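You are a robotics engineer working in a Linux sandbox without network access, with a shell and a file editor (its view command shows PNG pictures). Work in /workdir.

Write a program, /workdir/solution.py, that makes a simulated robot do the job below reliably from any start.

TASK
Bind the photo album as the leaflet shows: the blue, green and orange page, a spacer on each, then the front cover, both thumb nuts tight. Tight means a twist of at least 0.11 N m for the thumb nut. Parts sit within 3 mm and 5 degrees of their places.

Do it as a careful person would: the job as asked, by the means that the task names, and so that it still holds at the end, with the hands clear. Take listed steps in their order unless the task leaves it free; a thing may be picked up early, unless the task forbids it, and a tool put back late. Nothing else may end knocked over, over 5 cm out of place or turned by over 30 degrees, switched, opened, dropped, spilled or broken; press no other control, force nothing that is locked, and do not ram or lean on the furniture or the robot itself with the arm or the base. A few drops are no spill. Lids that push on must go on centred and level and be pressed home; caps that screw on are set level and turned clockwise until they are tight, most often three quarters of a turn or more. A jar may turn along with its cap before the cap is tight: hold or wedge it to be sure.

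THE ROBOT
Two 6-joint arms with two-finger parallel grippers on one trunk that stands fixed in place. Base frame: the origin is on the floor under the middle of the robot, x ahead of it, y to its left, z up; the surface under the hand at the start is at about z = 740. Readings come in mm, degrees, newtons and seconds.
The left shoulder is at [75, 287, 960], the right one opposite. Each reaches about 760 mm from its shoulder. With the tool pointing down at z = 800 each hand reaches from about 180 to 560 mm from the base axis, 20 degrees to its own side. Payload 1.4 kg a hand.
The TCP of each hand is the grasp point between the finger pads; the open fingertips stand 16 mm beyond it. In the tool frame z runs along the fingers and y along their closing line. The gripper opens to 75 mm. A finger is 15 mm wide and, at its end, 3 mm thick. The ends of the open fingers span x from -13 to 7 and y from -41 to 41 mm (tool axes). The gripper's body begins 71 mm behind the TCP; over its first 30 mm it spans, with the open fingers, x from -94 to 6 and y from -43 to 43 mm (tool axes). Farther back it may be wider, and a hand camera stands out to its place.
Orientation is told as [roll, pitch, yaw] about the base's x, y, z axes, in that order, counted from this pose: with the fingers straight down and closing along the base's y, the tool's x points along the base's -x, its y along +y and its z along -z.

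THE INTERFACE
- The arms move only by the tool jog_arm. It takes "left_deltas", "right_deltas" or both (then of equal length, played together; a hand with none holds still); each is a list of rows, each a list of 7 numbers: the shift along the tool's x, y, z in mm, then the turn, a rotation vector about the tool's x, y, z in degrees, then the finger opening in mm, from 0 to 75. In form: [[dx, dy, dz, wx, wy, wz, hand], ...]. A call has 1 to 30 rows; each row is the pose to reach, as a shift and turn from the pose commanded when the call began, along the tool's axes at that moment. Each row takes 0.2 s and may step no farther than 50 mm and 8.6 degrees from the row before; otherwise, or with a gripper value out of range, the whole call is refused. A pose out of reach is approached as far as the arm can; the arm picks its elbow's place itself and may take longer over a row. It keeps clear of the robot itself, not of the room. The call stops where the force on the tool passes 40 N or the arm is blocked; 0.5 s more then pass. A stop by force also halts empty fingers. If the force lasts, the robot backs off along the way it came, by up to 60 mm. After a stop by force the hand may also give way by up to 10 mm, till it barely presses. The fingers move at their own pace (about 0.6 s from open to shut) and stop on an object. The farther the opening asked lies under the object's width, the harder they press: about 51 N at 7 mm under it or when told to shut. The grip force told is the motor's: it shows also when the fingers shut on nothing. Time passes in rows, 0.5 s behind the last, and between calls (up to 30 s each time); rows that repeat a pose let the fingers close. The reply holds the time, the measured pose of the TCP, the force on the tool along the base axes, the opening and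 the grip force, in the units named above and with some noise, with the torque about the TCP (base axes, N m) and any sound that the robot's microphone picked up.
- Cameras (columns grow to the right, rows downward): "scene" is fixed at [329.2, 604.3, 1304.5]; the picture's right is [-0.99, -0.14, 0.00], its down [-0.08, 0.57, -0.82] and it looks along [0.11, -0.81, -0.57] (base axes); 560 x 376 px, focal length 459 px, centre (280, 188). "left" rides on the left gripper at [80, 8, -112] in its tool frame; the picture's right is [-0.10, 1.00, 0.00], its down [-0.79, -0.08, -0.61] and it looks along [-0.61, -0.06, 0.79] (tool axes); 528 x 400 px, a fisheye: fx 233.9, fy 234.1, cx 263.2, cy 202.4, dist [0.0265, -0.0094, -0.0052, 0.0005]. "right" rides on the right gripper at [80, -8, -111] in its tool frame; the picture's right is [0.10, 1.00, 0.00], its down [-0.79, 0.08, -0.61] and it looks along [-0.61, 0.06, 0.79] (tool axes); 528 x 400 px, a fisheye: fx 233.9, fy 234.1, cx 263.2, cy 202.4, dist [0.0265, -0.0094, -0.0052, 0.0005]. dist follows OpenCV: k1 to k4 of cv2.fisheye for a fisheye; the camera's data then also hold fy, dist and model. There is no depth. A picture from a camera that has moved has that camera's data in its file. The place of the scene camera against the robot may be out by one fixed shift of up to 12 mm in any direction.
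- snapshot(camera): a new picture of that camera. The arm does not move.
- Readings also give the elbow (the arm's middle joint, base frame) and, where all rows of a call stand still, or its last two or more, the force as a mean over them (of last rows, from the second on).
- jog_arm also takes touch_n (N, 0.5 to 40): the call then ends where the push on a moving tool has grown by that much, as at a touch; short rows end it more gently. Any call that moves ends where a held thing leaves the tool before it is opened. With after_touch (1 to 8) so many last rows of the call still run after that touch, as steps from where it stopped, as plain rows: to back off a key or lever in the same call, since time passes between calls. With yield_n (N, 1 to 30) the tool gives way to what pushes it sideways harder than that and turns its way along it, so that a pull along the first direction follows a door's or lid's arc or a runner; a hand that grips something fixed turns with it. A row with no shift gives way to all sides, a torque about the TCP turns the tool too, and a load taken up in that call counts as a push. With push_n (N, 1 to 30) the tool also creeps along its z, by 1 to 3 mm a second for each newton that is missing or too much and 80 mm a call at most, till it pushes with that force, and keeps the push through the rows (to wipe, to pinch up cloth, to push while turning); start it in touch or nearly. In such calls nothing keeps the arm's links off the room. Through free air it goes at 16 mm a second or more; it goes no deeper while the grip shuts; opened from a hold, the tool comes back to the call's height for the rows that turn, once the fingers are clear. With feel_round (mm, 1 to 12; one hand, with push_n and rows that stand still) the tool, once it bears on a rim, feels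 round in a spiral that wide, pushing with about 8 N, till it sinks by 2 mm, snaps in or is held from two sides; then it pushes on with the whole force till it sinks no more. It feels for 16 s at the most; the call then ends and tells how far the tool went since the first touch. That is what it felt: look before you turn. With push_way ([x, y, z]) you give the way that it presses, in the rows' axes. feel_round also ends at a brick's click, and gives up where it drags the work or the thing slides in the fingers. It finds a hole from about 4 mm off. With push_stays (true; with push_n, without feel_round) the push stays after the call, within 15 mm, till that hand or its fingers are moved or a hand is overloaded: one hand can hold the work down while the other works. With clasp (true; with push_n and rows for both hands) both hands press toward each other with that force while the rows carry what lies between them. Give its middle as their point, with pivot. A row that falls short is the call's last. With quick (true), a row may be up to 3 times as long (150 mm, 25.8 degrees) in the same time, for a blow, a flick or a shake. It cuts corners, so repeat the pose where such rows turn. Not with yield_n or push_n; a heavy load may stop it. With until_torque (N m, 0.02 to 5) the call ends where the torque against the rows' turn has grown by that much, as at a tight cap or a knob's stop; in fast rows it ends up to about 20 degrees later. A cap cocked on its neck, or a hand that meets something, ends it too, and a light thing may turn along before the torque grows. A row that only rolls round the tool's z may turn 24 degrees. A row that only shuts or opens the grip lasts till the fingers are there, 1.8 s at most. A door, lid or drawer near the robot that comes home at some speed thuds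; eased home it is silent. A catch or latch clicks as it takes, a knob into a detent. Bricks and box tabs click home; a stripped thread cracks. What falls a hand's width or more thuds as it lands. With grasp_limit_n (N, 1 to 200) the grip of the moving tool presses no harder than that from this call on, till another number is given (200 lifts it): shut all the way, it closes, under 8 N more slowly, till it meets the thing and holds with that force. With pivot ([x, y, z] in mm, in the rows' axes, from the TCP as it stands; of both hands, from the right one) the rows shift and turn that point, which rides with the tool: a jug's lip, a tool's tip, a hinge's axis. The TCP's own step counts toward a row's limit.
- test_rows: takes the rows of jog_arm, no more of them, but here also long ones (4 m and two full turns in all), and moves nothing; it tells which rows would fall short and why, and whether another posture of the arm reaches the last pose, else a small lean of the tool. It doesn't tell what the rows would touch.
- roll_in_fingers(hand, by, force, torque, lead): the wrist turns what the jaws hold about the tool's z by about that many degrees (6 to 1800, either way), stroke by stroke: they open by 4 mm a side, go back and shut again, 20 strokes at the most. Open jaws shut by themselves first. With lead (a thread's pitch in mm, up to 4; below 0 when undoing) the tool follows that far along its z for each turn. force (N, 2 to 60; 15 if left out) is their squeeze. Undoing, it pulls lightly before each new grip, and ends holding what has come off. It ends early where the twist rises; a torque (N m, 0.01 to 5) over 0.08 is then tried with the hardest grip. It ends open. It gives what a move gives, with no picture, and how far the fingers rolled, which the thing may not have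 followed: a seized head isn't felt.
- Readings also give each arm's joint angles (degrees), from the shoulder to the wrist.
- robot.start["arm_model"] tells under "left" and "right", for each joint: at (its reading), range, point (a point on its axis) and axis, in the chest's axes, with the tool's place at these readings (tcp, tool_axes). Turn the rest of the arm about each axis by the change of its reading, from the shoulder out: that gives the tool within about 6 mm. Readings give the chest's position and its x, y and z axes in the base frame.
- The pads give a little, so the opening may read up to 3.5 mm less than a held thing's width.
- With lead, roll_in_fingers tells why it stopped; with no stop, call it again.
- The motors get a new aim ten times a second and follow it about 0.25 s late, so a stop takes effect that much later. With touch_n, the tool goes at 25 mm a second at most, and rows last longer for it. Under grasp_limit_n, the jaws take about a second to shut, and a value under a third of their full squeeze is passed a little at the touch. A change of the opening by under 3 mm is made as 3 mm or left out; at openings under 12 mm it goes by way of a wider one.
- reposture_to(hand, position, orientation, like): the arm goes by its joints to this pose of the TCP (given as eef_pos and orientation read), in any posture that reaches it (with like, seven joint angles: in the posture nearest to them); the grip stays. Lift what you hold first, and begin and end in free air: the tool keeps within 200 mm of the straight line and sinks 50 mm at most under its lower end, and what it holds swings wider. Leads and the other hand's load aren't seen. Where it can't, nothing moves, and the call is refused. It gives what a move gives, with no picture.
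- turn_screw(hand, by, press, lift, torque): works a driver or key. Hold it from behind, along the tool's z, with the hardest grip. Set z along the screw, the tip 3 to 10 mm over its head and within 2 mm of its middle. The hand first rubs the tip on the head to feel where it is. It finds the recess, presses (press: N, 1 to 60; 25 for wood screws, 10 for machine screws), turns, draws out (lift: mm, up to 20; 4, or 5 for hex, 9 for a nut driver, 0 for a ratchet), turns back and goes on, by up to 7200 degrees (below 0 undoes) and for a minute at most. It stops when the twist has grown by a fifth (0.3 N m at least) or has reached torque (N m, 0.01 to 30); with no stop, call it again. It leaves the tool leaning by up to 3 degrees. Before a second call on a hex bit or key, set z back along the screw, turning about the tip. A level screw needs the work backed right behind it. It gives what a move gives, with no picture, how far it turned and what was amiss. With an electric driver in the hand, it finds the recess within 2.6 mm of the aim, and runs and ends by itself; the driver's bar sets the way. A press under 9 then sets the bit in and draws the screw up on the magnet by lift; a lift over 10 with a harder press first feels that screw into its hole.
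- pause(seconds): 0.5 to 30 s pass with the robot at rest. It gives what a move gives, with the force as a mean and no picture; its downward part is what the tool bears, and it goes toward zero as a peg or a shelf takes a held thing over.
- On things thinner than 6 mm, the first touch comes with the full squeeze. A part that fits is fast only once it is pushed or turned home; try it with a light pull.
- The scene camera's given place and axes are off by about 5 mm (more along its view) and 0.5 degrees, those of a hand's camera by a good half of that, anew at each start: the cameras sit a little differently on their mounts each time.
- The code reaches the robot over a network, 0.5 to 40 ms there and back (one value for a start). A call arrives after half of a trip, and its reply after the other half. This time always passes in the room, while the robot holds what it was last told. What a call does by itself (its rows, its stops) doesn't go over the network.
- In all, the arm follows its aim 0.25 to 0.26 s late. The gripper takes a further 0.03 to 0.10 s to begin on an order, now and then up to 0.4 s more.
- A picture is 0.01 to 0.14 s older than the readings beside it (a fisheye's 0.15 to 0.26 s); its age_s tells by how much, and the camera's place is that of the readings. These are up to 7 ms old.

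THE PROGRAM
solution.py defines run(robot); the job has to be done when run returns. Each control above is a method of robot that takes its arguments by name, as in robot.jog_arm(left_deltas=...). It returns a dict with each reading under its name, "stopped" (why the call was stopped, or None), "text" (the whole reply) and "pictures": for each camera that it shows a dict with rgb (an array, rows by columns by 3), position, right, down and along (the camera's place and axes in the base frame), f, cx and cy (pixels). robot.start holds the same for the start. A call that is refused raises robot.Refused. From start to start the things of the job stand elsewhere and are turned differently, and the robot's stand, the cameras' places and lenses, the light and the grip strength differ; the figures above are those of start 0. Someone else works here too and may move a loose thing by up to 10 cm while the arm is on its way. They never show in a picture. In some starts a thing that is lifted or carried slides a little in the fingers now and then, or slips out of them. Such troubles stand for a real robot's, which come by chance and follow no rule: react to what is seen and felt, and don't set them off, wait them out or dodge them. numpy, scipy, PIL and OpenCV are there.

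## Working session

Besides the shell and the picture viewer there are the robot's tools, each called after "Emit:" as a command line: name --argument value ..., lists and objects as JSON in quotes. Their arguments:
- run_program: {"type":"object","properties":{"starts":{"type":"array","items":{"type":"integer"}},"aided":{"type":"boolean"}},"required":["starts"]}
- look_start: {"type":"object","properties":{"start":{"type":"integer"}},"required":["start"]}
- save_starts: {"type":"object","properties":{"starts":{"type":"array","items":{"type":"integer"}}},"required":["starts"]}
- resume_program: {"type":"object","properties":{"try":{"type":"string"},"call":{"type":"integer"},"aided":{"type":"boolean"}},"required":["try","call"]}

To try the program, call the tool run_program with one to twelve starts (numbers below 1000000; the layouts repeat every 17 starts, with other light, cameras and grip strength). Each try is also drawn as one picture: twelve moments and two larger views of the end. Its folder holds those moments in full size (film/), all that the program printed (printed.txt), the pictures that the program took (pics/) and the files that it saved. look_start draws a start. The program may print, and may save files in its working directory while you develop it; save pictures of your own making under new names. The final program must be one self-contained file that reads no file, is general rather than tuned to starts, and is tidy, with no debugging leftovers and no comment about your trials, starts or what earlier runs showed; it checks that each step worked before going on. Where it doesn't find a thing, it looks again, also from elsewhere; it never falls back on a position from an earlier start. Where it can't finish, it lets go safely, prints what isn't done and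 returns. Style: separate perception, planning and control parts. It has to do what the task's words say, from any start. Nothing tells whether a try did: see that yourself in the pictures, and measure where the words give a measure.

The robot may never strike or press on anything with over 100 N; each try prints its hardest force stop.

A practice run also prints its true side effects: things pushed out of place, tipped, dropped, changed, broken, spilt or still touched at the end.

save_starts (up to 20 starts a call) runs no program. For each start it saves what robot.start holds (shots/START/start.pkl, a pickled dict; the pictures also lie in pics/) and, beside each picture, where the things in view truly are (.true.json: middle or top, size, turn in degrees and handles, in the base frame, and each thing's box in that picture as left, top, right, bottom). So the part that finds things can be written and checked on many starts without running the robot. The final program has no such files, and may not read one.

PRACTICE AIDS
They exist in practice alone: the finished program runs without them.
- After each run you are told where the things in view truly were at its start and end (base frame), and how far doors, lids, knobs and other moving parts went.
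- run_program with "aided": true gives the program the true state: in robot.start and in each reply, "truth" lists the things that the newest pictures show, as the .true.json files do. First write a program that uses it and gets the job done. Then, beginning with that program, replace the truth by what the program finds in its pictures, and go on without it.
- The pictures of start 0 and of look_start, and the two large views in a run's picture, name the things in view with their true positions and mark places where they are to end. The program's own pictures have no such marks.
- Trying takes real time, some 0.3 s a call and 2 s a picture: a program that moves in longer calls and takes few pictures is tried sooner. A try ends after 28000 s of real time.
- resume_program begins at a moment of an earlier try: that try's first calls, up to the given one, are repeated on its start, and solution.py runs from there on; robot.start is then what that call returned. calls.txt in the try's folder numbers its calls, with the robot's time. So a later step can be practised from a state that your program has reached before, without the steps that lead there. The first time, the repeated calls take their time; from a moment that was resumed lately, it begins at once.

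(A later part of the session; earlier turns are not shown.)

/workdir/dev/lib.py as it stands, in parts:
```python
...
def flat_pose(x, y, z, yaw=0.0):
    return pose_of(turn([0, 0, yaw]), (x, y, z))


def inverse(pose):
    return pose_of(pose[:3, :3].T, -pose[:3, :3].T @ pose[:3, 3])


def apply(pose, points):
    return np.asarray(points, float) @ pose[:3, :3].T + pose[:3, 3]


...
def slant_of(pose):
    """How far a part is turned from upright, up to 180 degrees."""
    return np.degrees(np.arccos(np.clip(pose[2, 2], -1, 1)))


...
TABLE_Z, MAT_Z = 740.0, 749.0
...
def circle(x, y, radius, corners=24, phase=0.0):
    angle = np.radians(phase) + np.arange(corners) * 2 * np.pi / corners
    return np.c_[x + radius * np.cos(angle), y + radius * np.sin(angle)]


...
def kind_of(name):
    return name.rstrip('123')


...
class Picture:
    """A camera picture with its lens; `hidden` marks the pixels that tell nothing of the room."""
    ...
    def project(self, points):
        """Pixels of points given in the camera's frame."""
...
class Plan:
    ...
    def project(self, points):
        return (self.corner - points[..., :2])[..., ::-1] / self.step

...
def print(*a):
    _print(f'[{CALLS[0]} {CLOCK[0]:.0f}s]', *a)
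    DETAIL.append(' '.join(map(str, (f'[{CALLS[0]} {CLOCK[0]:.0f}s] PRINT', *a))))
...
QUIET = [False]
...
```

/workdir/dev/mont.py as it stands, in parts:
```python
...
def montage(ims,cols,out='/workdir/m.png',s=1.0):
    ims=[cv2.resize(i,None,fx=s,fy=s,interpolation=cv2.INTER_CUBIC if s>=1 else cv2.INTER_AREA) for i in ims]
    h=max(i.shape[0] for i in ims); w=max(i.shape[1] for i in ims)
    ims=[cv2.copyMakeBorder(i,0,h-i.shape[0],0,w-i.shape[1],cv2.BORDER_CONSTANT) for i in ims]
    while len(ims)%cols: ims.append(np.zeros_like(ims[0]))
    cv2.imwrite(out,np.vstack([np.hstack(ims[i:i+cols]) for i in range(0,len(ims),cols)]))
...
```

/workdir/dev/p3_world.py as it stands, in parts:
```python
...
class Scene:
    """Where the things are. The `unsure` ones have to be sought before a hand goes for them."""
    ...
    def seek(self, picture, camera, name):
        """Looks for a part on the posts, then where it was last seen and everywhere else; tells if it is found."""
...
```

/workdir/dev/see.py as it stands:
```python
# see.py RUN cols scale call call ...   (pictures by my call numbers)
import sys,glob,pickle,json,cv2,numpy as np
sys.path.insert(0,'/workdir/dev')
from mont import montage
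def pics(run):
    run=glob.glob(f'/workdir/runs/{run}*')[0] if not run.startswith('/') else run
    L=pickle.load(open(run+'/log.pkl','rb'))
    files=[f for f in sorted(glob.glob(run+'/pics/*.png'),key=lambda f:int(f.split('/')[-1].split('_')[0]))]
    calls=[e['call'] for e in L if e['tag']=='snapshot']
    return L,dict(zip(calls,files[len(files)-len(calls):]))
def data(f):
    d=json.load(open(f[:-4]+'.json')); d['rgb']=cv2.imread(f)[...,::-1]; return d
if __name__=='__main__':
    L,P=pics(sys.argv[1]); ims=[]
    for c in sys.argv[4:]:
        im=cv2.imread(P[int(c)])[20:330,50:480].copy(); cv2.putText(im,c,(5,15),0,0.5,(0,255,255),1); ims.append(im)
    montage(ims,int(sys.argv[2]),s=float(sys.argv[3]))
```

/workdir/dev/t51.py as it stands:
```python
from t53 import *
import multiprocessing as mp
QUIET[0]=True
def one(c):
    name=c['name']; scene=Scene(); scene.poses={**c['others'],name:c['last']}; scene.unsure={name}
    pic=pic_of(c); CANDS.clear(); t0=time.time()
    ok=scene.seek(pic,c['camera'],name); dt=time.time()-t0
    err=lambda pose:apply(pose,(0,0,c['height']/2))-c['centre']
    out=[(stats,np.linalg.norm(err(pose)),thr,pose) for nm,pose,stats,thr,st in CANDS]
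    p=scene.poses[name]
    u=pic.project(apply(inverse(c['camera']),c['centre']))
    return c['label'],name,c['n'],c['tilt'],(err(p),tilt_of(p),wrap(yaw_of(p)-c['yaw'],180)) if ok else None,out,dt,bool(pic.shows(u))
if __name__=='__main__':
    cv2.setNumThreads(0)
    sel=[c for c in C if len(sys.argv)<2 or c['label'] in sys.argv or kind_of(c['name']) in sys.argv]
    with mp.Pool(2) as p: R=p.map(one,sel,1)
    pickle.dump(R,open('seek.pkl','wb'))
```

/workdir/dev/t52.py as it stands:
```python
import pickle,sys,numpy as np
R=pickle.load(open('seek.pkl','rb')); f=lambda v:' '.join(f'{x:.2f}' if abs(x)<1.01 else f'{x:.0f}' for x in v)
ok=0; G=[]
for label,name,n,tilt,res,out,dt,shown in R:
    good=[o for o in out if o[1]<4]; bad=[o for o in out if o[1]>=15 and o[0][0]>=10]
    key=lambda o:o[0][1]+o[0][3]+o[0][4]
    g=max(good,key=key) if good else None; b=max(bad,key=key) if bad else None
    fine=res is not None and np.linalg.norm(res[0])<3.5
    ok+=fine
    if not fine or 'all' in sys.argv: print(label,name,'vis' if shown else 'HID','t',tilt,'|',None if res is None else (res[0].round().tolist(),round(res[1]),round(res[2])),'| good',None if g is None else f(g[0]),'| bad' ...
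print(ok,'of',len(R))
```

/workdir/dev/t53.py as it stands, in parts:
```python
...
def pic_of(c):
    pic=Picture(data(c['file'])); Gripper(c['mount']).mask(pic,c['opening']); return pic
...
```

```bash
cd /workdir/dev; export OMP_NUM_THREADS=1 OPENBLAS_NUM_THREADS=1; cp seek.pkl seek_v25.pkl; cat t53.py; python - <<'EOF'
import pickle,numpy as np
R=pickle.load(open('seek_v25.pkl','rb'))
for label,name,n,tilt,res,out,dt,shown in R:
    if 'nut' in name: print(label,name,shown,tilt,None if res is None else (res[0].round().tolist(),round(res[1])),round(dt))
EOF
time python t51.py nut; python t52.py all; cat t87.py
```

```text
from ana import *
C=pickle.load(open('drops.pkl','rb'))
def pic_of(c):
    pic=Picture(data(c['file'])); Gripper(c['mount']).mask(pic,c['opening']); return pic
def novelty(picture,drawing):
    def features(rgb): return np.dstack([hues(rgb),np.log(cv2.GaussianBlur(rgb.sum(2),(0,0),0.8)+30)])
    seen,drawn=features(picture.rgb),features(drawing.rgb)
    known=(picture.hidden==0)&(drawing.ids[1::3,1::3]>0)
    seen=seen-np.median((seen-drawn)[known],axis=0)
    best=np.inf
    for dy in (-2,0,2):
        for dx in (-2,0,2):
            d=np.roll(drawn,(dy,dx),(0,1)); odd=seen-d
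            far=(odd[...,:2]**2).sum(2)/(0.05+0.25*np.linalg.norm(d[...,:2],axis=2))**2+(odd[...,2]/np.where(odd[...,2]>0,0.45,0.8))**2
            best=np.minimum(best,far)
    return (1-np.exp(-0.5*best))*(picture.hidden==0)
if __name__=='__main__':
    ims=[]
    for lab in sys.argv[1:]:
        c=next(c for c in C if c['label']==lab); pic=pic_of(c)
        N=novelty(pic,Drawing(pic,c['camera'],c['others']))
        im=np.hstack([pic.rgb[60:300,20:510,::-1],np.dstack([N[60:300,20:510]*255]*3)]).astype(np.uint8).copy(); cv2.putText(im,lab,(5,15),0,0.5,(0,255,255),1); ims.append(im)
    montage(ims,2,s=1)
0/34 nut2 True 180 ([-1.0, 1.0, 0.0], 0) 5
0/37 nut2 True 180 ([-3.0, 1.0, 0.0], 0) 5
0/40 nut2 True 180 ([-2.0, 2.0, 0.0], 0) 5
102/57 nut1 True 0 ([-1.0, 0.0, 0.0], 0) 5
102/61 nut1 True 0 ([-1.0, 0.0, 0.0], 0) 5
102/64 nut1 True 0 ([-0.0, 0.0, 0.0], 0) 5
105/45 nut1 True 0 ([-1.0, -0.0, 0.0], 0) 6
105/48 nut1 True 0 ([-1.0, -0.0, 0.0], 0) 6
105/51 nut1 True 0 ([-0.0, -0.0, 0.0], 0) 5
109/39 nut2 True 0 ([-1.0, -0.0, 0.0], 0) 5
109/42 nut2 True 0 ([-0.0, -1.0, 0.0], 0) 5
109/46 nut2 True 0 ([-1.0, -1.0, 0.0], 0) 6
109/62 nut1 True 180 ([-4.0, 1.0, 0.0], 0) 5
109/65 nut1 True 180 ([-5.0, 1.0, 0.0], 0) 5
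109/68 nut1 True 180 ([-3.0, 2.0, 0.0], 0) 6
110/39 nut2 True 0 ([0.0, 0.0, 0.0], 0) 5
110/43 nut2 True 0 ([0.0, 1.0, 0.0], 0) 5
110/46 nut2 True 0 ([-0.0, 0.0, 0.0], 0) 6
110/61 nut1 True 0 ([-1.0, 0.0, 0.0], 0) 5
110/65 nut1 True 0 ([-1.0, 0.0, 0.0], 0) 5
110/68 nut1 True 0 ([-1.0, -0.0, 0.0], 0) 5
19/36 nut2 True 0 ([1.0, 0.0, 0.0], 0) 5
19/40 nut2 True 0 ([1.0, 1.0, 0.0], 0) 5
19/47 nut2 True 0 ([1.0, -0.0, 0.0], 0) 5
2/34 nut2 True 0 ([-0.0, 0.0, 0.0], 0) 6
2/38 nut2 True 0 ([-0.0, 1.0, 0.0], 0) 6
2/45 nut2 True 0 ([1.0, 1.0, 0.0], 0) 6
2/51 nut1 False 180 None 6
2/55 nut1 True 180 ([-3.0, 2.0, 0.0], 0) 6
2/58 nut1 True 180 ([-2.0, 2.0, 0.0], 0) 6
36/34 nut2 True 0 ([-1.0, 0.0, 0.0], 0) 7
36/38 nut2 True 0 ([-0.0, 1.0, 0.0], 0) 7
36/49 nut2 True 0 ([0.0, 0.0, 0.0], 0) 6
36/57 nut1 True 0 ([1.0, -0.0, 0.0], 0) 6
36/60 nut1 True 0 ([0.0, -0.0, 0.0], 0) 7
36/72 nut1 True 0 ([1.0, 0.0, 0.0], 0) 7
19105/299 nut1 True 0 ([-0.0, -0.0, 0.0], 0) 6
19170/301 nut1 True 0 ([-1.0, -0.0, 0.0], 0) 7
19170/389 nut2 True 0 ([-1.0, 0.0, -0.0], 0) 6
19170/398 nut2 True 0 ([-0.0, 0.0, -0.0], 0) 7
19170/412 nut2 True 0 ([-0.0, 0.0, -0.0], 0) 6
19174/268 nut1 True 1 ([0.0, 1.0, 1.0], 0) 6
19177/380 nut2 True 0 ([-1.0, 0.0, 0.0], 0) 6
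21204/312 nut2 True 0 ([0.0, 0.0, 0.0], 0) 6
21204/335 nut2 True 0 ([1.0, 0.0, -2.0], 0) 1
21205/315 nut2 True 90 ([1.0, 0.0, -3.0], 0) 7
21206/236 nut1 True 0 ([-1.0, 0.0, -0.0], 0) 6
21210/239 nut1 True 0 ([0.0, -0.0, 0.0], 0) 5
21210/325 nut2 True 0 ([0.0, -0.0, 0.0], 0) 6
21212/271 nut1 True 0 ([-0.0, -0.0, 0.0], 0) 6
21218/287 nut1 True 0 ([-0.0, -1.0, 0.0], 0) 6
21218/371 nut2 True 0 ([-1.0, -1.0, 0.0], 0) 5
21220/264 nut1 True 180 ([-2.0, 2.0, 0.0], 0) 5
1/130 spacer3 vis t 0 | ([-1.0, 0.0, 1.0], 0, 0) | good 105 0.71 0.94 0.94 0.96 | bad ('96 0.47 0.92 0.72 0.76', 16) 9s
1/133 spacer3 vis t 0 | ([-0.0, 0.0, 1.0], 0, -1) | good 101 0.74 0.94 0.94 0.96 | bad ('106 0.40 0.91 0.80 0.81', 50) 10s
1/136 spacer3 vis t 0 | ([-1.0, 0.0, 1.0], 0, -1) | good 81 0.59 0.93 0.94 0.95 | bad ('65 0.47 0.90 0.81 0.82', 48) 9s
1/152 orange vis t 0 | ([-1.0, 0.0, 0.0], 0, 0) | good 210 0.65 0.96 0.91 0.81 | bad ('219 0.43 0.96 0.82 0.71', 30) 11s
1/158 orange vis t 0 | ([-1.0, 0.0, 0.0], 0, 0) | good 219 0.67 0.96 0.91 0.81 | bad ('219 0.34 0.96 0.81 0.69', 27) 11s
0/34 nut2 vis t 180 | ([-1.0, 1.0, 0.0], 0, 6) | good 49 0.77 0.96 0.94 0.81 | bad ('51 0.38 0.97 0.76 0.76', 299) 5s
0/37 nut2 vis t 180 | ([-3.0, 1.0, 0.0], 0, 6) | good 50 0.69 0.96 0.87 0.62 | bad ('51 0.55 0.95 0.86 0.59', 52) 5s
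0/40 nut2 vis t 180 | ([-2.0, 2.0, 0.0], 0, 6) | good 49 0.67 0.97 0.89 0.70 | bad ('50 0.43 0.97 0.83 0.65', 48) 5s
0/120 spacer3 vis t 0 | ([-1.0, 0.0, 1.0], 0, 0) | good 71 0.79 0.94 0.94 0.96 | bad ('71 0.61 0.92 0.80 0.65', 48) 9s
0/123 spacer3 vis t 0 | ([-0.0, 0.0, 1.0], 0, 0) | good 95 0.73 0.94 0.94 0.97 | bad ('91 0.42 0.92 0.83 0.84', 48) 9s
0/126 spacer3 vis t 0 | ([3.0, -1.0, -2.0], 1, 1) | good 41 0.84 0.94 0.94 0.96 | bad ('66 0.53 0.93 0.85 0.87', 45) 9s
0/142 green vis t 3 | ([-0.0, 0.0, 0.0], 4, 0) | good 184 0.60 0.90 0.90 0.20 | bad ('194 0.27 0.88 0.82 0.08', 38) 10s
0/145 green vis t 3 | ([0.0, 0.0, 0.0], 4, 1) | good 129 0.53 0.90 0.92 0.23 | bad ('102 0.27 0.92 0.81 0.14', 34) 10s
0/148 green vis t 3 | ([-1.0, 0.0, 1.0], 4, 0) | good 185 0.61 0.92 0.90 0.31 | bad ('210 0.35 0.91 0.79 0.22', 15) 11s
102/57 nut1 vis t 0 | ([-1.0, 0.0, 0.0], 0, -2) | good 51 0.78 0.97 0.95 0.96 | bad ('51 0.46 0.97 0.89 0.91', 48) 5s
102/61 nut1 vis t 0 | ([-1.0, 0.0, 0.0], 0, -2) | good 50 0.76 0.98 0.96 0.97 | bad ('45 0.53 0.97 0.85 0.87', 49) 5s
102/64 nut1 vis t 0 | ([-0.0, 0.0, 0.0], 0, -2) | good 51 0.77 0.97 0.95 0.95 | bad ('51 0.45 0.97 0.88 0.89', 48) 5s
102/87 spacer2 vis t 0 | ([-1.0, -0.0, 1.0], 0, 0) | good 105 0.71 0.93 0.90 0.88 | bad ('106 0.52 0.92 0.77 0.59', 22) 10s
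102/90 spacer2 vis t 0 | ([-2.0, -0.0, 1.0], 0, 0) | good 101 0.77 0.94 0.93 0.92 | bad ('106 0.37 0.92 0.80 0.81', 50) 9s
102/93 spacer2 vis t 0 | ([2.0, -1.0, -2.0], 2, 1) | good 39 0.81 0.94 0.94 0.93 | bad ('57 0.60 0.94 0.88 0.90', 45) 10s
102/136 green vis t 0 | ([1.0, 0.0, 0.0], 0, 0) | good 180 0.63 0.90 0.87 0.75 | bad ('185 0.29 0.87 0.73 0.58', 36) 12s
102/139 green vis t 0 | ([1.0, 0.0, 0.0], 0, 0) | good 127 0.73 0.89 0.89 0.86 | bad ('117 0.37 0.89 0.66 0.61', 19) 11s
102/142 green vis t 0 | ([-0.0, 0.0, 0.0], 0, 0) | good 171 0.65 0.91 0.91 0.83 | bad ('181 0.25 0.90 0.77 0.54', 36) 11s
105/45 nut1 vis t 0 | ([-1.0, -0.0, 0.0], 0, -54) | good 49 0.72 0.96 0.93 0.90 | bad ('50 0.71 0.95 0.92 0.91', 42) 6s
105/48 nut1 vis t 0 | ([-1.0, -0.0, 0.0], 0, -54) | good 51 0.77 0.96 0.93 0.88 | bad ('51 0.73 0.95 0.92 0.88', 40) 6s
105/51 nut1 vis t 0 | ([-0.0, -0.0, 0.0], 0, -54) | good 46 0.80 0.97 0.94 0.81 | bad ('41 0.74 0.96 0.93 0.86', 43) 5s
105/82 spacer2 vis t 0 | ([-1.0, -0.0, 1.0], 0, 0) | good 70 0.76 0.94 0.92 0.94 | bad ('70 0.76 0.94 0.93 0.92', 45) 10s
105/85 spacer2 vis t 0 | ([-1.0, -2.0, 1.0], 0, 1) | good 65 0.72 0.94 0.93 0.98 | bad ('58 0.73 0.94 0.93 0.91', 45) 9s
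105/88 spacer2 HID t 0 | ([5.0, 44.0, 1.0], 0, -17) | good None | bad ('100 0.76 0.94 0.93 0.91', 45) 10s
105/108 blue vis t 22 | ([-1.0, 0.0, 1.0], 22, 0) | good 203 0.71 0.91 0.85 0.63 | bad ('207 0.37 0.91 0.81 0.58', 15) 13s
105/111 blue vis t 22 | ([-1.0, 0.0, 0.0], 22, 0) | good 145 0.66 0.90 0.83 0.56 | bad ('149 0.55 0.89 0.82 0.54', 18) 12s
105/114 blue HID t 22 | ([-0.0, -0.0, -0.0], 22, 0) | good 138 0.72 0.95 0.87 0.56 | bad ('148 0.54 0.95 0.88 0.58', 16) 12s
109/39 nut2 vis t 0 | ([-1.0, -0.0, 0.0], 0, -19) | good 45 0.71 0.94 0.88 0.64 | bad ('39 0.69 0.92 0.71 0.74', 445) 5s
109/42 nut2 vis t 0 | ([-0.0, -1.0, 0.0], 0, -19) | good 49 0.67 0.96 0.92 0.76 | bad ('38 0.67 0.93 0.74 0.70', 444) 5s
109/46 nut2 vis t 0 | ([-1.0, -1.0, 0.0], 0, -19) | good 45 0.69 0.96 0.86 0.78 | bad ('51 0.41 0.96 0.85 0.62', 49) 6s
109/62 nut1 vis t 180 | ([-4.0, 1.0, 0.0], 0, 27) | good 35 0.67 0.97 0.91 0.39 | bad ('36 0.46 0.95 0.70 0.69', 125) 5s
109/65 nut1 vis t 180 | ([-5.0, 1.0, 0.0], 0, 27) | good None | bad ('48 0.28 0.97 0.78 0.78', 349) 5s
109/68 nut1 vis t 180 | ([-3.0, 2.0, 0.0], 0, 27) | good None | bad ('38 0.52 0.92 0.88 0.29', 128) 6s
109/81 spacer1 vis t 0 | ([-1.0, -0.0, 1.0], 0, 0) | good 57 0.79 0.94 0.95 0.95 | bad ('63 0.49 0.91 0.75 0.75', 68) 9s
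109/84 spacer1 vis t 0 | ([-1.0, -0.0, 1.0], 0, -1) | good 68 0.79 0.93 0.95 0.97 | bad ('65 0.57 0.90 0.82 0.79', 54) 9s
109/87 spacer1 vis t 0 | ([-1.0, 0.0, 1.0], 0, 0) | good 70 0.51 0.93 0.95 0.96 | bad ('57 0.54 0.92 0.88 0.88', 48) 10s
109/120 spacer3 vis t 0 | ([-1.0, 0.0, 1.0], 0, 0) | good 103 0.83 0.91 0.94 0.93 | bad ('106 0.58 0.89 0.74 0.65', 22) 9s
109/123 spacer3 vis t 0 | ([-1.0, 0.0, 1.0], 0, 0) | good 100 0.80 0.94 0.95 0.93 | bad ('106 0.46 0.91 0.84 0.78', 54) 9s
109/126 spacer3 HID t 0 | ([-0.0, 0.0, 1.0], 0, 0) | good 30 0.76 0.88 0.93 0.84 | bad ('39 0.40 0.68 0.75 0.43', 45) 9s
109/141 blue vis t 3 | ([-1.0, -0.0, 0.0], 3, 0) | good 190 0.72 0.96 0.91 0.42 | bad ('191 0.43 0.96 0.86 0.35', 26) 12s
109/144 blue vis t 3 | ([-1.0, -0.0, 0.0], 3, 0) | good 174 0.59 0.96 0.90 0.39 | bad ('138 0.45 0.96 0.86 0.35', 28) 11s
109/147 blue HID t 3 | ([-0.0, -1.0, -0.0], 3, 0) | good 157 0.71 0.97 0.85 0.31 | bad ('158 0.27 0.96 0.89 0.35', 34) 11s
110/39 nut2 vis t 0 | ([0.0, 0.0, 0.0], 0, -16) | good 37 0.81 0.97 0.86 0.85 | bad ('33 0.61 0.97 0.75 0.71', 47) 5s
110/43 nut2 vis t 0 | ([0.0, 1.0, 0.0], 0, -16) | good 50 0.65 0.97 0.75 0.43 | bad ('49 0.65 0.97 0.70 0.29', 55) 5s
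110/46 nut2 vis t 0 | ([-0.0, 0.0, 0.0], 0, -16) | good 52 0.76 0.96 0.86 0.64 | bad ('50 0.43 0.95 0.70 0.70', 148) 6s
110/61 nut1 vis t 0 | ([-1.0, 0.0, 0.0], 0, -15) | good 48 0.77 0.97 0.78 0.68 | bad ('49 0.47 0.97 0.68 0.46', 47) 5s
110/65 nut1 vis t 0 | ([-1.0, 0.0, 0.0], 0, -15) | good 46 0.65 0.98 0.71 0.41 | bad ('50 0.63 0.97 0.70 0.30', 55) 5s
110/68 nut1 vis t 0 | ([-1.0, -0.0, 0.0], 0, -15) | good 44 0.72 0.96 0.84 0.59 | bad ('46 0.29 0.97 0.51 0.73', 124) 5s
110/128 orange vis t 25 | ([0.0, 1.0, -1.0], 25, 1) | good 150 0.63 0.98 0.92 0.41 | bad ('157 0.24 0.98 0.74 0.36', 44) 10s
110/131 orange vis t 25 | None | good None | bad ('62 0.18 0.97 0.67 0.43', 19) 10s
110/134 orange vis t 25 | ([1.0, 0.0, -1.0], 24, 1) | good 205 0.70 0.97 0.92 0.47 | bad ('207 0.36 0.97 0.76 0.35', 26) 11s
19/36 nut2 vis t 0 | ([1.0, 0.0, 0.0], 0, 0) | good 50 0.69 0.97 0.89 0.92 | bad ('38 0.35 0.97 0.74 1', 59) 5s
19/40 nut2 vis t 0 | ([1.0, 1.0, 0.0], 0, 0) | good 34 0.70 0.96 0.89 1 | bad ('30 0.48 0.96 0.83 1', 49) 5s
19/47 nut2 vis t 0 | ([1.0, -0.0, 0.0], 0, 0) | good 37 0.74 0.98 0.63 0.61 | bad ('30 0.27 0.97 0.87 0.87', 76) 5s
19/76 spacer1 vis t 0 | ([-0.0, -0.0, 1.0], 0, 0) | good 104 0.75 0.95 0.93 0.91 | bad ('104 0.54 0.94 0.68 0.72', 16) 10s
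19/79 spacer1 vis t 0 | ([-1.0, -0.0, 1.0], 0, 0) | good 106 0.73 0.95 0.93 0.91 | bad ('106 0.53 0.94 0.71 0.73', 17) 10s
19/83 spacer1 vis t 0 | ([-1.0, 0.0, 1.0], 0, 0) | good 64 0.63 0.94 0.94 0.94 | bad ('54 0.49 0.92 0.82 0.83', 48) 11s
19/132 green vis t 0 | ([1.0, 0.0, 0.0], 0, 0) | good 191 0.66 0.89 0.87 0.79 | bad ('196 0.50 0.89 0.81 0.72', 26) 13s
19/135 green vis t 0 | ([1.0, 0.0, 0.0], 0, 0) | good 135 0.59 0.90 0.89 0.86 | bad ('134 0.28 0.91 0.75 0.72', 43) 13s
19/138 green vis t 0 | ([1.0, 0.0, 0.0], 0, 0) | good 173 0.55 0.92 0.91 0.79 | bad ('180 0.31 0.91 0.84 0.70', 26) 12s
2/34 nut2 vis t 0 | ([-0.0, 0.0, 0.0], 0, 0) | good 51 0.62 0.94 0.84 0.84 | bad ('50 0.42 0.93 0.79 0.64', 48) 6s
2/38 nut2 vis t 0 | ([-0.0, 1.0, 0.0], 0, 0) | good 38 0.66 0.97 0.86 0.95 | bad ('31 0.47 0.97 0.76 0.80', 49) 6s
2/45 nut2 vis t 0 | ([1.0, 1.0, 0.0], 0, 0) | good 35 0.84 0.97 0.75 0.75 | bad ('14 0.14 0.88 0.79 0.79', 77) 6s
2/51 nut1 HID t 180 | None | good 9 0.59 0.96 0.79 0.80 | bad ('11 0.70 0.95 0.64 1', 182) 6s
2/55 nut1 vis t 180 | ([-3.0, 2.0, 0.0], 0, 7) | good 52 0.75 0.98 0.90 0.89 | bad ('50 0.46 0.98 0.86 0.85', 52) 6s
2/58 nut1 vis t 180 | ([-2.0, 2.0, 0.0], 0, 7) | good 51 0.73 0.98 0.90 0.88 | bad ('49 0.43 0.97 0.83 0.82', 50) 6s
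2/103 orange vis t 2 | ([-1.0, 0.0, 0.0], 2, 0) | good 210 0.68 0.98 0.90 0.61 | bad ('205 0.41 0.98 0.82 0.53', 19) 13s
2/106 orange vis t 2 | ([-2.0, -0.0, 1.0], 2, -1) | good 164 0.58 0.98 0.86 0.62 | bad ('164 0.31 0.97 0.83 0.58', 40) 12s
2/109 orange vis t 2 | ([-0.0, -0.0, 0.0], 2, 0) | good 220 0.65 0.98 0.91 0.68 | bad ('204 0.30 0.97 0.78 0.53', 17) 13s
36/34 nut2 vis t 0 | ([-1.0, 0.0, 0.0], 0, 0) | good 51 0.78 0.96 0.91 0.93 | bad ('47 0.26 0.96 0.77 0.95', 91) 7s
36/38 nut2 vis t 0 | ([-0.0, 1.0, 0.0], 0, 0) | good 41 0.79 0.97 0.91 0.98 | bad ('36 0.48 0.97 0.79 0.83', 48) 7s
36/49 nut2 vis t 0 | ([0.0, 0.0, 0.0], 0, 0) | good 35 0.90 0.97 0.83 0.83 | bad ('50 0.30 0.95 0.73 0.78', 194) 6s
36/57 nut1 vis t 0 | ([1.0, -0.0, 0.0], 0, -2) | good 50 0.78 0.97 0.93 0.95 | bad ('50 0.34 0.97 0.77 0.93', 33) 6s
36/60 nut1 vis t 0 | ([0.0, -0.0, 0.0], 0, -2) | good 51 0.80 0.97 0.94 0.93 | bad ('51 0.37 0.96 0.73 0.73', 50) 7s
36/72 nut1 vis t 0 | ([1.0, 0.0, 0.0], 0, -2) | good 27 0.80 0.97 0.94 0.95 | bad ('19 0.59 0.97 0.91 0.92', 45) 7s
19102/62 spacer1 vis t 0 | ([-0.0, -0.0, 1.0], 0, 0) | good 105 0.77 0.90 0.95 0.69 | bad ('106 0.40 0.80 0.84 0.52', 36) 12s
19105/61 spacer1 vis t 0 | ([-0.0, -0.0, 1.0], 0, 0) | good 71 0.75 0.94 0.94 0.72 | bad ('71 0.60 0.92 0.84 0.59', 34) 12s
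19105/259 front vis t 14 | ([-0.0, -0.0, -1.0], 14, 1) | good 181 0.74 0.97 0.85 0.25 | bad ('205 0.30 0.96 0.77 0.15', 20) 13s
19105/299 nut1 vis t 0 | ([-0.0, -0.0, 0.0], 0, 0) | good 47 0.70 0.95 0.94 0.98 | bad ('29 0.79 0.97 0.71 1', 175) 6s
19170/140 spacer2 vis t 0 | ([-0.0, 0.0, 1.0], 0, 0) | good 100 0.76 0.93 0.92 0.39 | bad ('100 0.63 0.92 0.84 0.36', 17) 11s
19170/188 orange HID t 33 | ([-1.0, 0.0, 1.0], 33, -1) | good 213 0.69 0.97 0.92 0.60 | bad ('204 0.40 0.96 0.73 0.38', 16) 13s
19170/301 nut1 vis t 0 | ([-1.0, -0.0, 0.0], 0, 75) | good 49 0.75 0.96 0.92 0.92 | bad ('49 0.38 0.93 0.76 0.75', 44) 7s
19170/389 nut2 vis t 0 | ([-1.0, 0.0, -0.0], 0, -29) | good 49 0.81 0.98 0.87 0.25 | bad ('35 0.52 0.96 0.57 0.40', 66) 6s
19170/398 nut2 vis t 0 | ([-0.0, 0.0, -0.0], 0, -29) | good 49 0.87 0.98 0.87 0.28 | bad ('48 0.34 0.97 0.81 0.37', 285) 7s
19170/412 nut2 vis t 0 | ([-0.0, 0.0, -0.0], 0, -29) | good 49 0.89 0.98 0.86 0.31 | bad ('51 0.26 0.97 0.84 0.43', 223) 6s
19174/37 blue vis t 0 | ([-0.0, -1.0, 0.0], 0, 0) | good 241 0.72 0.91 0.93 0.36 | bad ('269 0.27 0.86 0.83 0.27', 38) 14s
19174/104 green vis t 23 | ([-0.0, 0.0, -1.0], 23, 0) | good 221 0.62 0.87 0.92 0.26 | bad ('200 0.40 0.85 0.80 0.24', 25) 14s
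19174/194 spacer3 vis t 0 | ([-1.0, 0.0, 1.0], 0, 0) | good 97 0.71 0.95 0.89 0.12 | bad ('10 0.78 0.94 0.83 0.18', 38) 10s
19174/268 nut1 vis t 1 | ([0.0, 1.0, 1.0], 0, -45) | good 26 0.64 0.98 0.56 0.58 | bad ('38 0.34 0.90 0.46 0.27', 37) 6s
19175/85 green vis t 0 | ([-0.0, -0.0, 0.0], 0, 0) | good 214 0.60 0.92 0.89 0.80 | bad ('223 0.28 0.90 0.77 0.30', 40) 12s
19176/38 blue vis t 2 | ([-0.0, -1.0, 0.0], 2, 0) | good 221 0.70 0.94 0.95 0.56 | bad ('211 0.45 0.93 0.89 0.50', 17) 13s
19176/131 spacer2 vis t 0 | ([-1.0, -0.0, 1.0], 0, 0) | good 100 0.74 0.94 0.91 0.46 | bad ('106 0.57 0.94 0.87 0.39', 16) 11s
19176/200 spacer3 vis t 0 | ([0.0, 0.0, 1.0], 0, 0) | good 101 0.63 0.95 0.91 0.14 | bad ('10 0.78 0.94 0.90 0.20', 39) 11s
19177/39 blue vis t 0 | ([0.0, -0.0, 0.0], 0, 0) | good 240 0.68 0.95 0.92 0.35 | bad ('245 0.24 0.94 0.85 0.25', 26) 14s
19177/93 spacer1 vis t 0 | ([-1.0, -1.0, 1.0], 0, 0) | good 101 0.75 0.93 0.93 0.77 | bad ('100 0.57 0.93 0.83 0.70', 17) 12s
19177/256 front vis t 0 | ([0.0, 0.0, 1.0], 0, 0) | good 210 0.82 0.98 0.94 0.81 | bad ('187 0.54 0.98 0.86 0.64', 21) 13s
19177/380 nut2 vis t 0 | ([-1.0, 0.0, 0.0], 0, 0) | good 47 0.75 0.98 0.93 0.92 | bad ('47 0.42 0.96 0.74 0.75', 44) 6s
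21204/63 spacer1 vis t 0 | ([-1.0, 0.0, 1.0], 0, 0) | good 100 0.82 0.92 0.95 0.94 | bad ('106 0.48 0.90 0.87 0.86', 36) 11s
21204/199 front HID t 0 | ([1.0, -0.0, 0.0], 0, 0) | good 146 0.74 0.97 0.93 0.77 | bad ('202 0.26 0.96 0.75 0.59', 40) 13s
21204/312 nut2 vis t 0 | ([0.0, 0.0, 0.0], 0, 0) | good 48 0.71 0.96 0.92 0.92 | bad ('49 0.20 0.95 0.78 0.91', 99) 6s
21204/335 nut2 vis t 0 | ([1.0, 0.0, -2.0], 0, 79) | good 29 0.66 0.98 0.83 0.57 | bad None 1s
21205/65 spacer1 vis t 0 | ([-0.0, -0.0, 1.0], 0, -1) | good 101 0.77 0.94 0.96 0.74 | bad ('100 0.60 0.93 0.81 0.65', 16) 12s
21205/207 front HID t 0 | ([0.0, -0.0, 0.0], 0, 0) | good 148 0.71 0.97 0.93 0.76 | bad ('192 0.33 0.97 0.79 0.59', 27) 13s
21205/315 nut2 vis t 90 | ([1.0, 0.0, -3.0], 0, 23) | good 48 0.49 0.97 0.82 0.86 | bad ('49 0.38 0.96 0.70 0.73', 40) 7s
21206/36 blue vis t 3 | ([-0.0, 0.0, -0.0], 3, 0) | good 225 0.72 0.90 0.93 0.32 | bad ('221 0.45 0.89 0.86 0.25', 26) 14s
21206/77 spacer1 vis t 0 | ([-0.0, -1.0, 1.0], 0, 0) | good 104 0.79 0.91 0.94 0.74 | bad ('106 0.49 0.88 0.91 0.70', 26) 11s
21206/236 nut1 vis t 0 | ([-1.0, 0.0, -0.0], 0, -29) | good 50 0.81 0.97 0.73 0.56 | bad ('45 0.34 0.95 0.72 0.72', 449) 6s
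21207/42 blue vis t 0 | ([0.0, 0.0, 0.0], 0, 0) | good 228 0.64 0.96 0.90 0.82 | bad ('223 0.41 0.96 0.85 0.78', 27) 13s
21207/89 spacer1 vis t 0 | ([-2.0, 1.0, 1.0], 0, 0) | good 64 0.59 0.92 0.94 0.92 | bad ('75 0.45 0.88 0.83 0.77', 22) 11s
21207/187 orange vis t 33 | ([-1.0, -6.0, 6.0], 31, 1) | good None | bad ('213 0.34 0.96 0.75 0.39', 19) 13s
21210/36 blue vis t 0 | ([0.0, -1.0, 0.0], 0, 0) | good 286 0.69 0.94 0.91 0.77 | bad ('274 0.41 0.94 0.80 0.62', 15) 13s
21210/51 blue vis t 0 | ([-0.0, 0.0, 0.0], 0, 1) | good 227 0.76 0.95 0.94 0.33 | bad ('209 0.39 0.94 0.87 0.35', 15) 12s
21210/239 nut1 vis t 0 | ([0.0, -0.0, 0.0], 0, 1) | good 48 0.71 0.96 0.94 0.92 | bad ('41 0.81 0.94 0.80 0.55', 53) 5s
21210/325 nut2 vis t 0 | ([0.0, -0.0, 0.0], 0, 46) | good 33 0.83 0.96 0.93 0.89 | bad ('27 0.53 0.95 0.86 0.83', 45) 6s
21211/38 blue vis t 0 | ([0.0, -1.0, 0.0], 0, 0) | good 235 0.69 0.92 0.89 0.83 | bad ('221 0.42 0.91 0.81 0.77', 30) 14s
21211/74 spacer1 vis t 0 | ([-1.0, 0.0, 1.0], 0, 0) | good 99 0.69 0.95 0.90 0.89 | bad ('106 0.42 0.94 0.81 0.84', 58) 11s
21211/83 spacer1 vis t 0 | ([-1.0, -0.0, 1.0], 0, 0) | good 55 0.48 0.94 0.86 0.68 | bad ('50 0.53 0.94 0.75 0.50', 61) 11s
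21212/129 orange vis t 0 | ([-0.0, 0.0, 0.0], 0, 0) | good 279 0.71 0.95 0.92 0.87 | bad ('300 0.29 0.93 0.54 0.56', 17) 13s
21212/172 spacer3 vis t 0 | ([-1.0, -0.0, 1.0], 0, 0) | good 98 0.81 0.93 0.95 0.95 | bad ('106 0.45 0.91 0.84 0.81', 22) 11s
21212/213 front HID t 0 | ([-0.0, -1.0, 0.0], 0, 0) | good 191 0.65 0.97 0.95 0.78 | bad ('208 0.40 0.96 0.82 0.63', 36) 13s
21212/271 nut1 vis t 0 | ([-0.0, -0.0, 0.0], 0, 0) | good 49 0.75 0.94 0.92 0.93 | bad ('48 0.41 0.91 0.73 0.73', 44) 6s
21216/37 blue vis t 0 | ([-1.0, -1.0, 0.0], 0, 0) | good 202 0.59 0.93 0.92 0.77 | bad ('230 0.30 0.92 0.83 0.59', 52) 13s
21216/129 spacer2 vis t 0 | ([-0.0, -1.0, 1.0], 0, 0) | good 100 0.79 0.94 0.94 0.93 | bad ('100 0.60 0.93 0.77 0.75', 18) 11s
21216/209 spacer3 vis t 0 | ([2.0, -0.0, -3.0], 0, 0) | good 71 0.49 0.95 0.72 0.12 | bad ('26 0.69 0.95 0.78 0.35', 70) 10s
21216/221 spacer3 vis t 13 | None | good 104 0.17 0.94 0.60 -0.04 | bad ('51 0.54 0.89 0.71 -0.15', 200) 10s
21216/223 spacer3 vis t 13 | None | good None | bad ('106 0.47 0.88 0.64 -0.18', 215) 10s
21216/225 spacer3 vis t 13 | None | good 61 0.15 0.95 0.47 -0.09 | bad ('106 0.45 0.87 0.58 -0.18', 201) 10s
21216/228 spacer3 vis t 13 | None | good None | bad ('11 0.38 0.94 0.84 0.09', 71) 11s
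21216/230 spacer3 vis t 13 | None | good None | bad ('23 0.82 0.90 0.94 0.01', 75) 10s
21216/232 spacer3 vis t 13 | None | good None | bad ('48 0.43 0.90 0.77 -0.10', 156) 11s
21216/234 spacer3 vis t 13 | None | good None | bad ('71 0.44 0.96 0.81 -0.08', 52) 10s
21218/164 orange vis t 0 | ([-0.0, 0.0, 0.0], 0, 0) | good 251 0.70 0.95 0.91 0.85 | bad ('257 0.35 0.95 0.63 0.55', 15) 13s
21218/201 spacer3 vis t 9 | ([-1.0, 1.0, 1.0], 10, 0) | good 89 0.53 0.95 0.79 0.11 | bad ('68 0.25 0.95 0.74 0.01', 27) 10s
21218/287 nut1 vis t 0 | ([-0.0, -1.0, 0.0], 0, -20) | good 48 0.74 0.96 0.90 0.87 | bad ('49 0.43 0.94 0.72 0.69', 44) 6s
21218/371 nut2 vis t 0 | ([-1.0, -1.0, 0.0], 0, 29) | good 48 0.73 0.96 0.91 0.93 | bad ('49 0.43 0.94 0.72 0.72', 44) 5s
21220/36 blue vis t 0 | ([-0.0, -1.0, 0.0], 0, 0) | good 239 0.68 0.80 0.89 0.70 | bad ('225 0.30 0.60 0.72 0.29', 37) 13s
21220/51 blue vis t 0 | ([-1.0, -0.0, 0.0], 0, 0) | good 231 0.72 0.75 0.93 0.22 | bad ('230 0.32 0.56 0.86 0.13', 15) 13s
21220/96 spacer1 vis t 0 | ([-1.0, -0.0, 1.0], 0, 0) | good 100 0.80 0.92 0.95 0.93 | bad ('106 0.48 0.90 0.87 0.86', 35) 10s
21220/264 nut1 vis t 180 | ([-2.0, 2.0, 0.0], 0, -84) | good 50 0.67 0.97 0.88 0.86 | bad ('48 0.34 0.96 0.81 0.81', 48) 5s
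130 of 144
# close pictures before the grip, from dev runs
from load import *
import see
D=[]
for r in sorted(glob.glob('/workdir/runs/03[135]_*')+glob.glob('/workdir/runs/029_*')+glob.glob('/workdir/runs/021_*')):
    try: L=pickle.load(open(r+'/log.pkl','rb'))
    except Exception: continue
    files=sorted(glob.glob(r+'/pics/*.png'),key=lambda f:int(f.split('/')[-1].split('_')[0]))
    calls=[int(l.split()[0]) for l in open(r+'/calls.txt') if 'snapshot' in l]; P=dict(zip(calls,files[len(files)-len(calls):]))
    for i,e in enumerate(L):
        if e['tag']!='look' or e['held'] or not any('nut' in n for n in e['needed']): continue
        name=e['needed'][0]; pose=e['poses'][name]
        if pose[2,3]>785 or np.linalg.norm((e['pose']-pose)[:3,3])>32 or e['call'] not in P: continue
        tr=[t for x in L[:i] if 'reply' in x for t in [x['reply'].get('truth')] if t]
        D.append(dict(tag=r.split('/')[-1],call=e['call'],file=P[e['call']],opening=e['opening'],mount=e['mount'],camera=e['camera'],name=name,pose=pose,others={k:v for k,v in e['poses'].items() if k!=name},lean=tilt_of(e['pose'])*np.sign(-e['pose'][2,0])))
last={}
for a,b in zip(D,D[1:]+[None]):
    if b is None or b['tag']!=a['tag'] or b['call']>a['call']+2: last[a['tag'],a['call']]=a
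pickle.dump(list(last.values()),open('close.pkl','wb')); print(len(D),len(last))Traceback (most recent call last):
  File "/workdir/dev/t51.py", line 1, in <module>
    from t53 import *
  File "/workdir/dev/t53.py", line 1, in <module>
    from ana import *
  File "/workdir/dev/ana.py", line 19, in <module>
    def refit(L,P,call,levels=Fit.FINE,which=-1):
                              ^^^^^^^^
AttributeError: type object 'Fit' has no attribute 'FINE'

real	0m0.443s
user	0m0.400s
sys	0m0.035s
```

```bash
cd /workdir/dev; export OMP_NUM_THREADS=1 OPENBLAS_NUM_THREADS=1; sed -i 's/levels=Fit.FINE/levels=Fit.MEDIUM/' ana.py
cat > t92.py <<'EOF'
from t53 import *
import multiprocessing as mp
QUIET[0]=True
def one(c):
    name=c['name']; scene=Scene(); scene.poses={**c['others'],name:c['last']}; scene.unsure={name}
    pic=c['pic'] if 'pic' in c else pic_of(c); t0=time.time()
    ok=scene.seek(pic,c['camera'],name); p=scene.poses[name]
    return c['label'],round(c['tilt']),(np.linalg.norm((apply(p,(0,0,6))-c['centre'])[:2]).round(1),round(slant_of(p))) if ok else None,round(time.time()-t0)
if __name__=='__main__':
    cv2.setNumThreads(0)
    sel=[c for c in C if kind_of(c['name'])=='nut']
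    for i,d in enumerate(pickle.load(open('tumb.pkl','rb'))):
        if d['height']<100: continue
        p=Picture(d['data']); p.hidden=d['hidden']
        sel.append(dict(label=f'T{i}',name=d['name'],others=d['others'],last=d['others']['board']@flat_pose(-60,-60,0),pic=p,camera=d['camera'],centre=np.r_[d['centre'][:2],0],tilt=d['slant']))
    with mp.Pool(2) as p: R=p.map(one,sel,1)
    for t in (0,90,180): print(t,' '.join(f'{l}:{"-" if r is None else "%.0f/%d"%r}' for l,tilt,r,dt in R if abs(tilt-t)<45))
    print('time',np.mean([r[3] for r in R]))
EOF
time python t92.py
```

```text
[0 0s] 0 102/57:1/0 102/61:0/0 102/64:0/0 105/45:1/0 105/48:1/0 105/51:0/0 109/39:1/0 109/42:1/0 109/46:8/0 110/39:0/0 110/43:1/0 110/46:0/0 110/61:1/0 110/65:1/0 110/68:1/0 19/36:0/0 19/40:1/0 19/47:1/0 2/34:0/0 2/38:1/0 2/45:1/0 36/34:1/0 36/38:1/0 36/49:0/0 36/57:1/0 36/60:1/0 36/72:1/0 19105/299:0/0 19170/301:1/0 19170/389:1/0 19170/398:0/0 19170/412:0/0 19174/268:1/0 19177/380:1/0 21204/312:0/0 21204/335:1/0 21206/236:1/0 21210/239:0/0 21210/325:0/0 21212/271:0/0 21218/287:1/0 21218/371:1/0 T0:0/0 T12:0/0 T15:60/0 T18:1/0 T21:0/0 T24:0/0 T27:0/0 T30:89/0 T51:0/0 T54:0/0 T57:0/0 T69:0/0 T72:44/0 T90:0/0 T93:0/0 T105:0/0
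[0 0s] 90 21205/315:2/90 T3:1/90 T9:1/90 T33:32/0 T36:25/0 T39:69/90 T45:75/0 T48:2/90 T60:2/90 T66:1/90 T75:26/0 T78:26/0 T87:32/0 T96:4/0 T102:0/90
[0 0s] 180 0/34:2/0 0/37:3/0 0/40:2/0 109/62:4/0 109/65:5/0 109/68:4/0 2/51:5/90 2/55:3/0 2/58:3/0 21220/264:3/0 T6:1/0 T42:63/0 T63:2/0 T81:21/0 T84:25/0 T99:1/0
[0 0s] time 10.752808988764045
real	8m2.326s
user	15m27.782s
sys	0m20.496s
```

```bash
cd /workdir/dev; export OMP_NUM_THREADS=1 OPENBLAS_NUM_THREADS=1
cat > t93.py <<'EOF'
from t53 import *
import multiprocessing as mp
QUIET[0]=True
T=pickle.load(open('tumb.pkl','rb'))
def one(i):
    d=T[i]; p=Picture(d['data']); p.hidden=d['hidden']; name=d['name']
    scene=Scene(); scene.poses={**d['others'],name:d['others']['board']@flat_pose(-60,-60,0)}; scene.unsure={name}
    scene.seek(p,d['camera'],name); q=scene.poses[name]
    im=np.uint8(p.rgb[...,::-1]).copy(); pr=lambda w:tuple(int(v) for v in p.project(apply(inverse(d['camera']),w)))
    cv2.circle(im,pr(apply(q,(0,0,6))),14,(0,255,0),1); cv2.circle(im,pr(np.r_[d['centre'][:2],MAT_Z+8]),17,(0,0,255),1)
    cv2.circle(im,pr(apply(d['others']['nut1'],(0,0,6))),11,(255,0,0),1)
    im=im[60:260,130:430].copy(); cv2.putText(im,f'T{i} {d["slant"]} -> {slant_of(q):.0f}',(3,12),0,0.45,(0,255,255),1)
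    return im
if __name__=='__main__':
    cv2.setNumThreads(0)
    with mp.Pool(2) as p: R=p.map(one,[15,30,72,33,36,39,45,75,78,87,42,81],1)
    montage(R,4,s=1)
EOF
python t93.py
```

```text
(no output)
```

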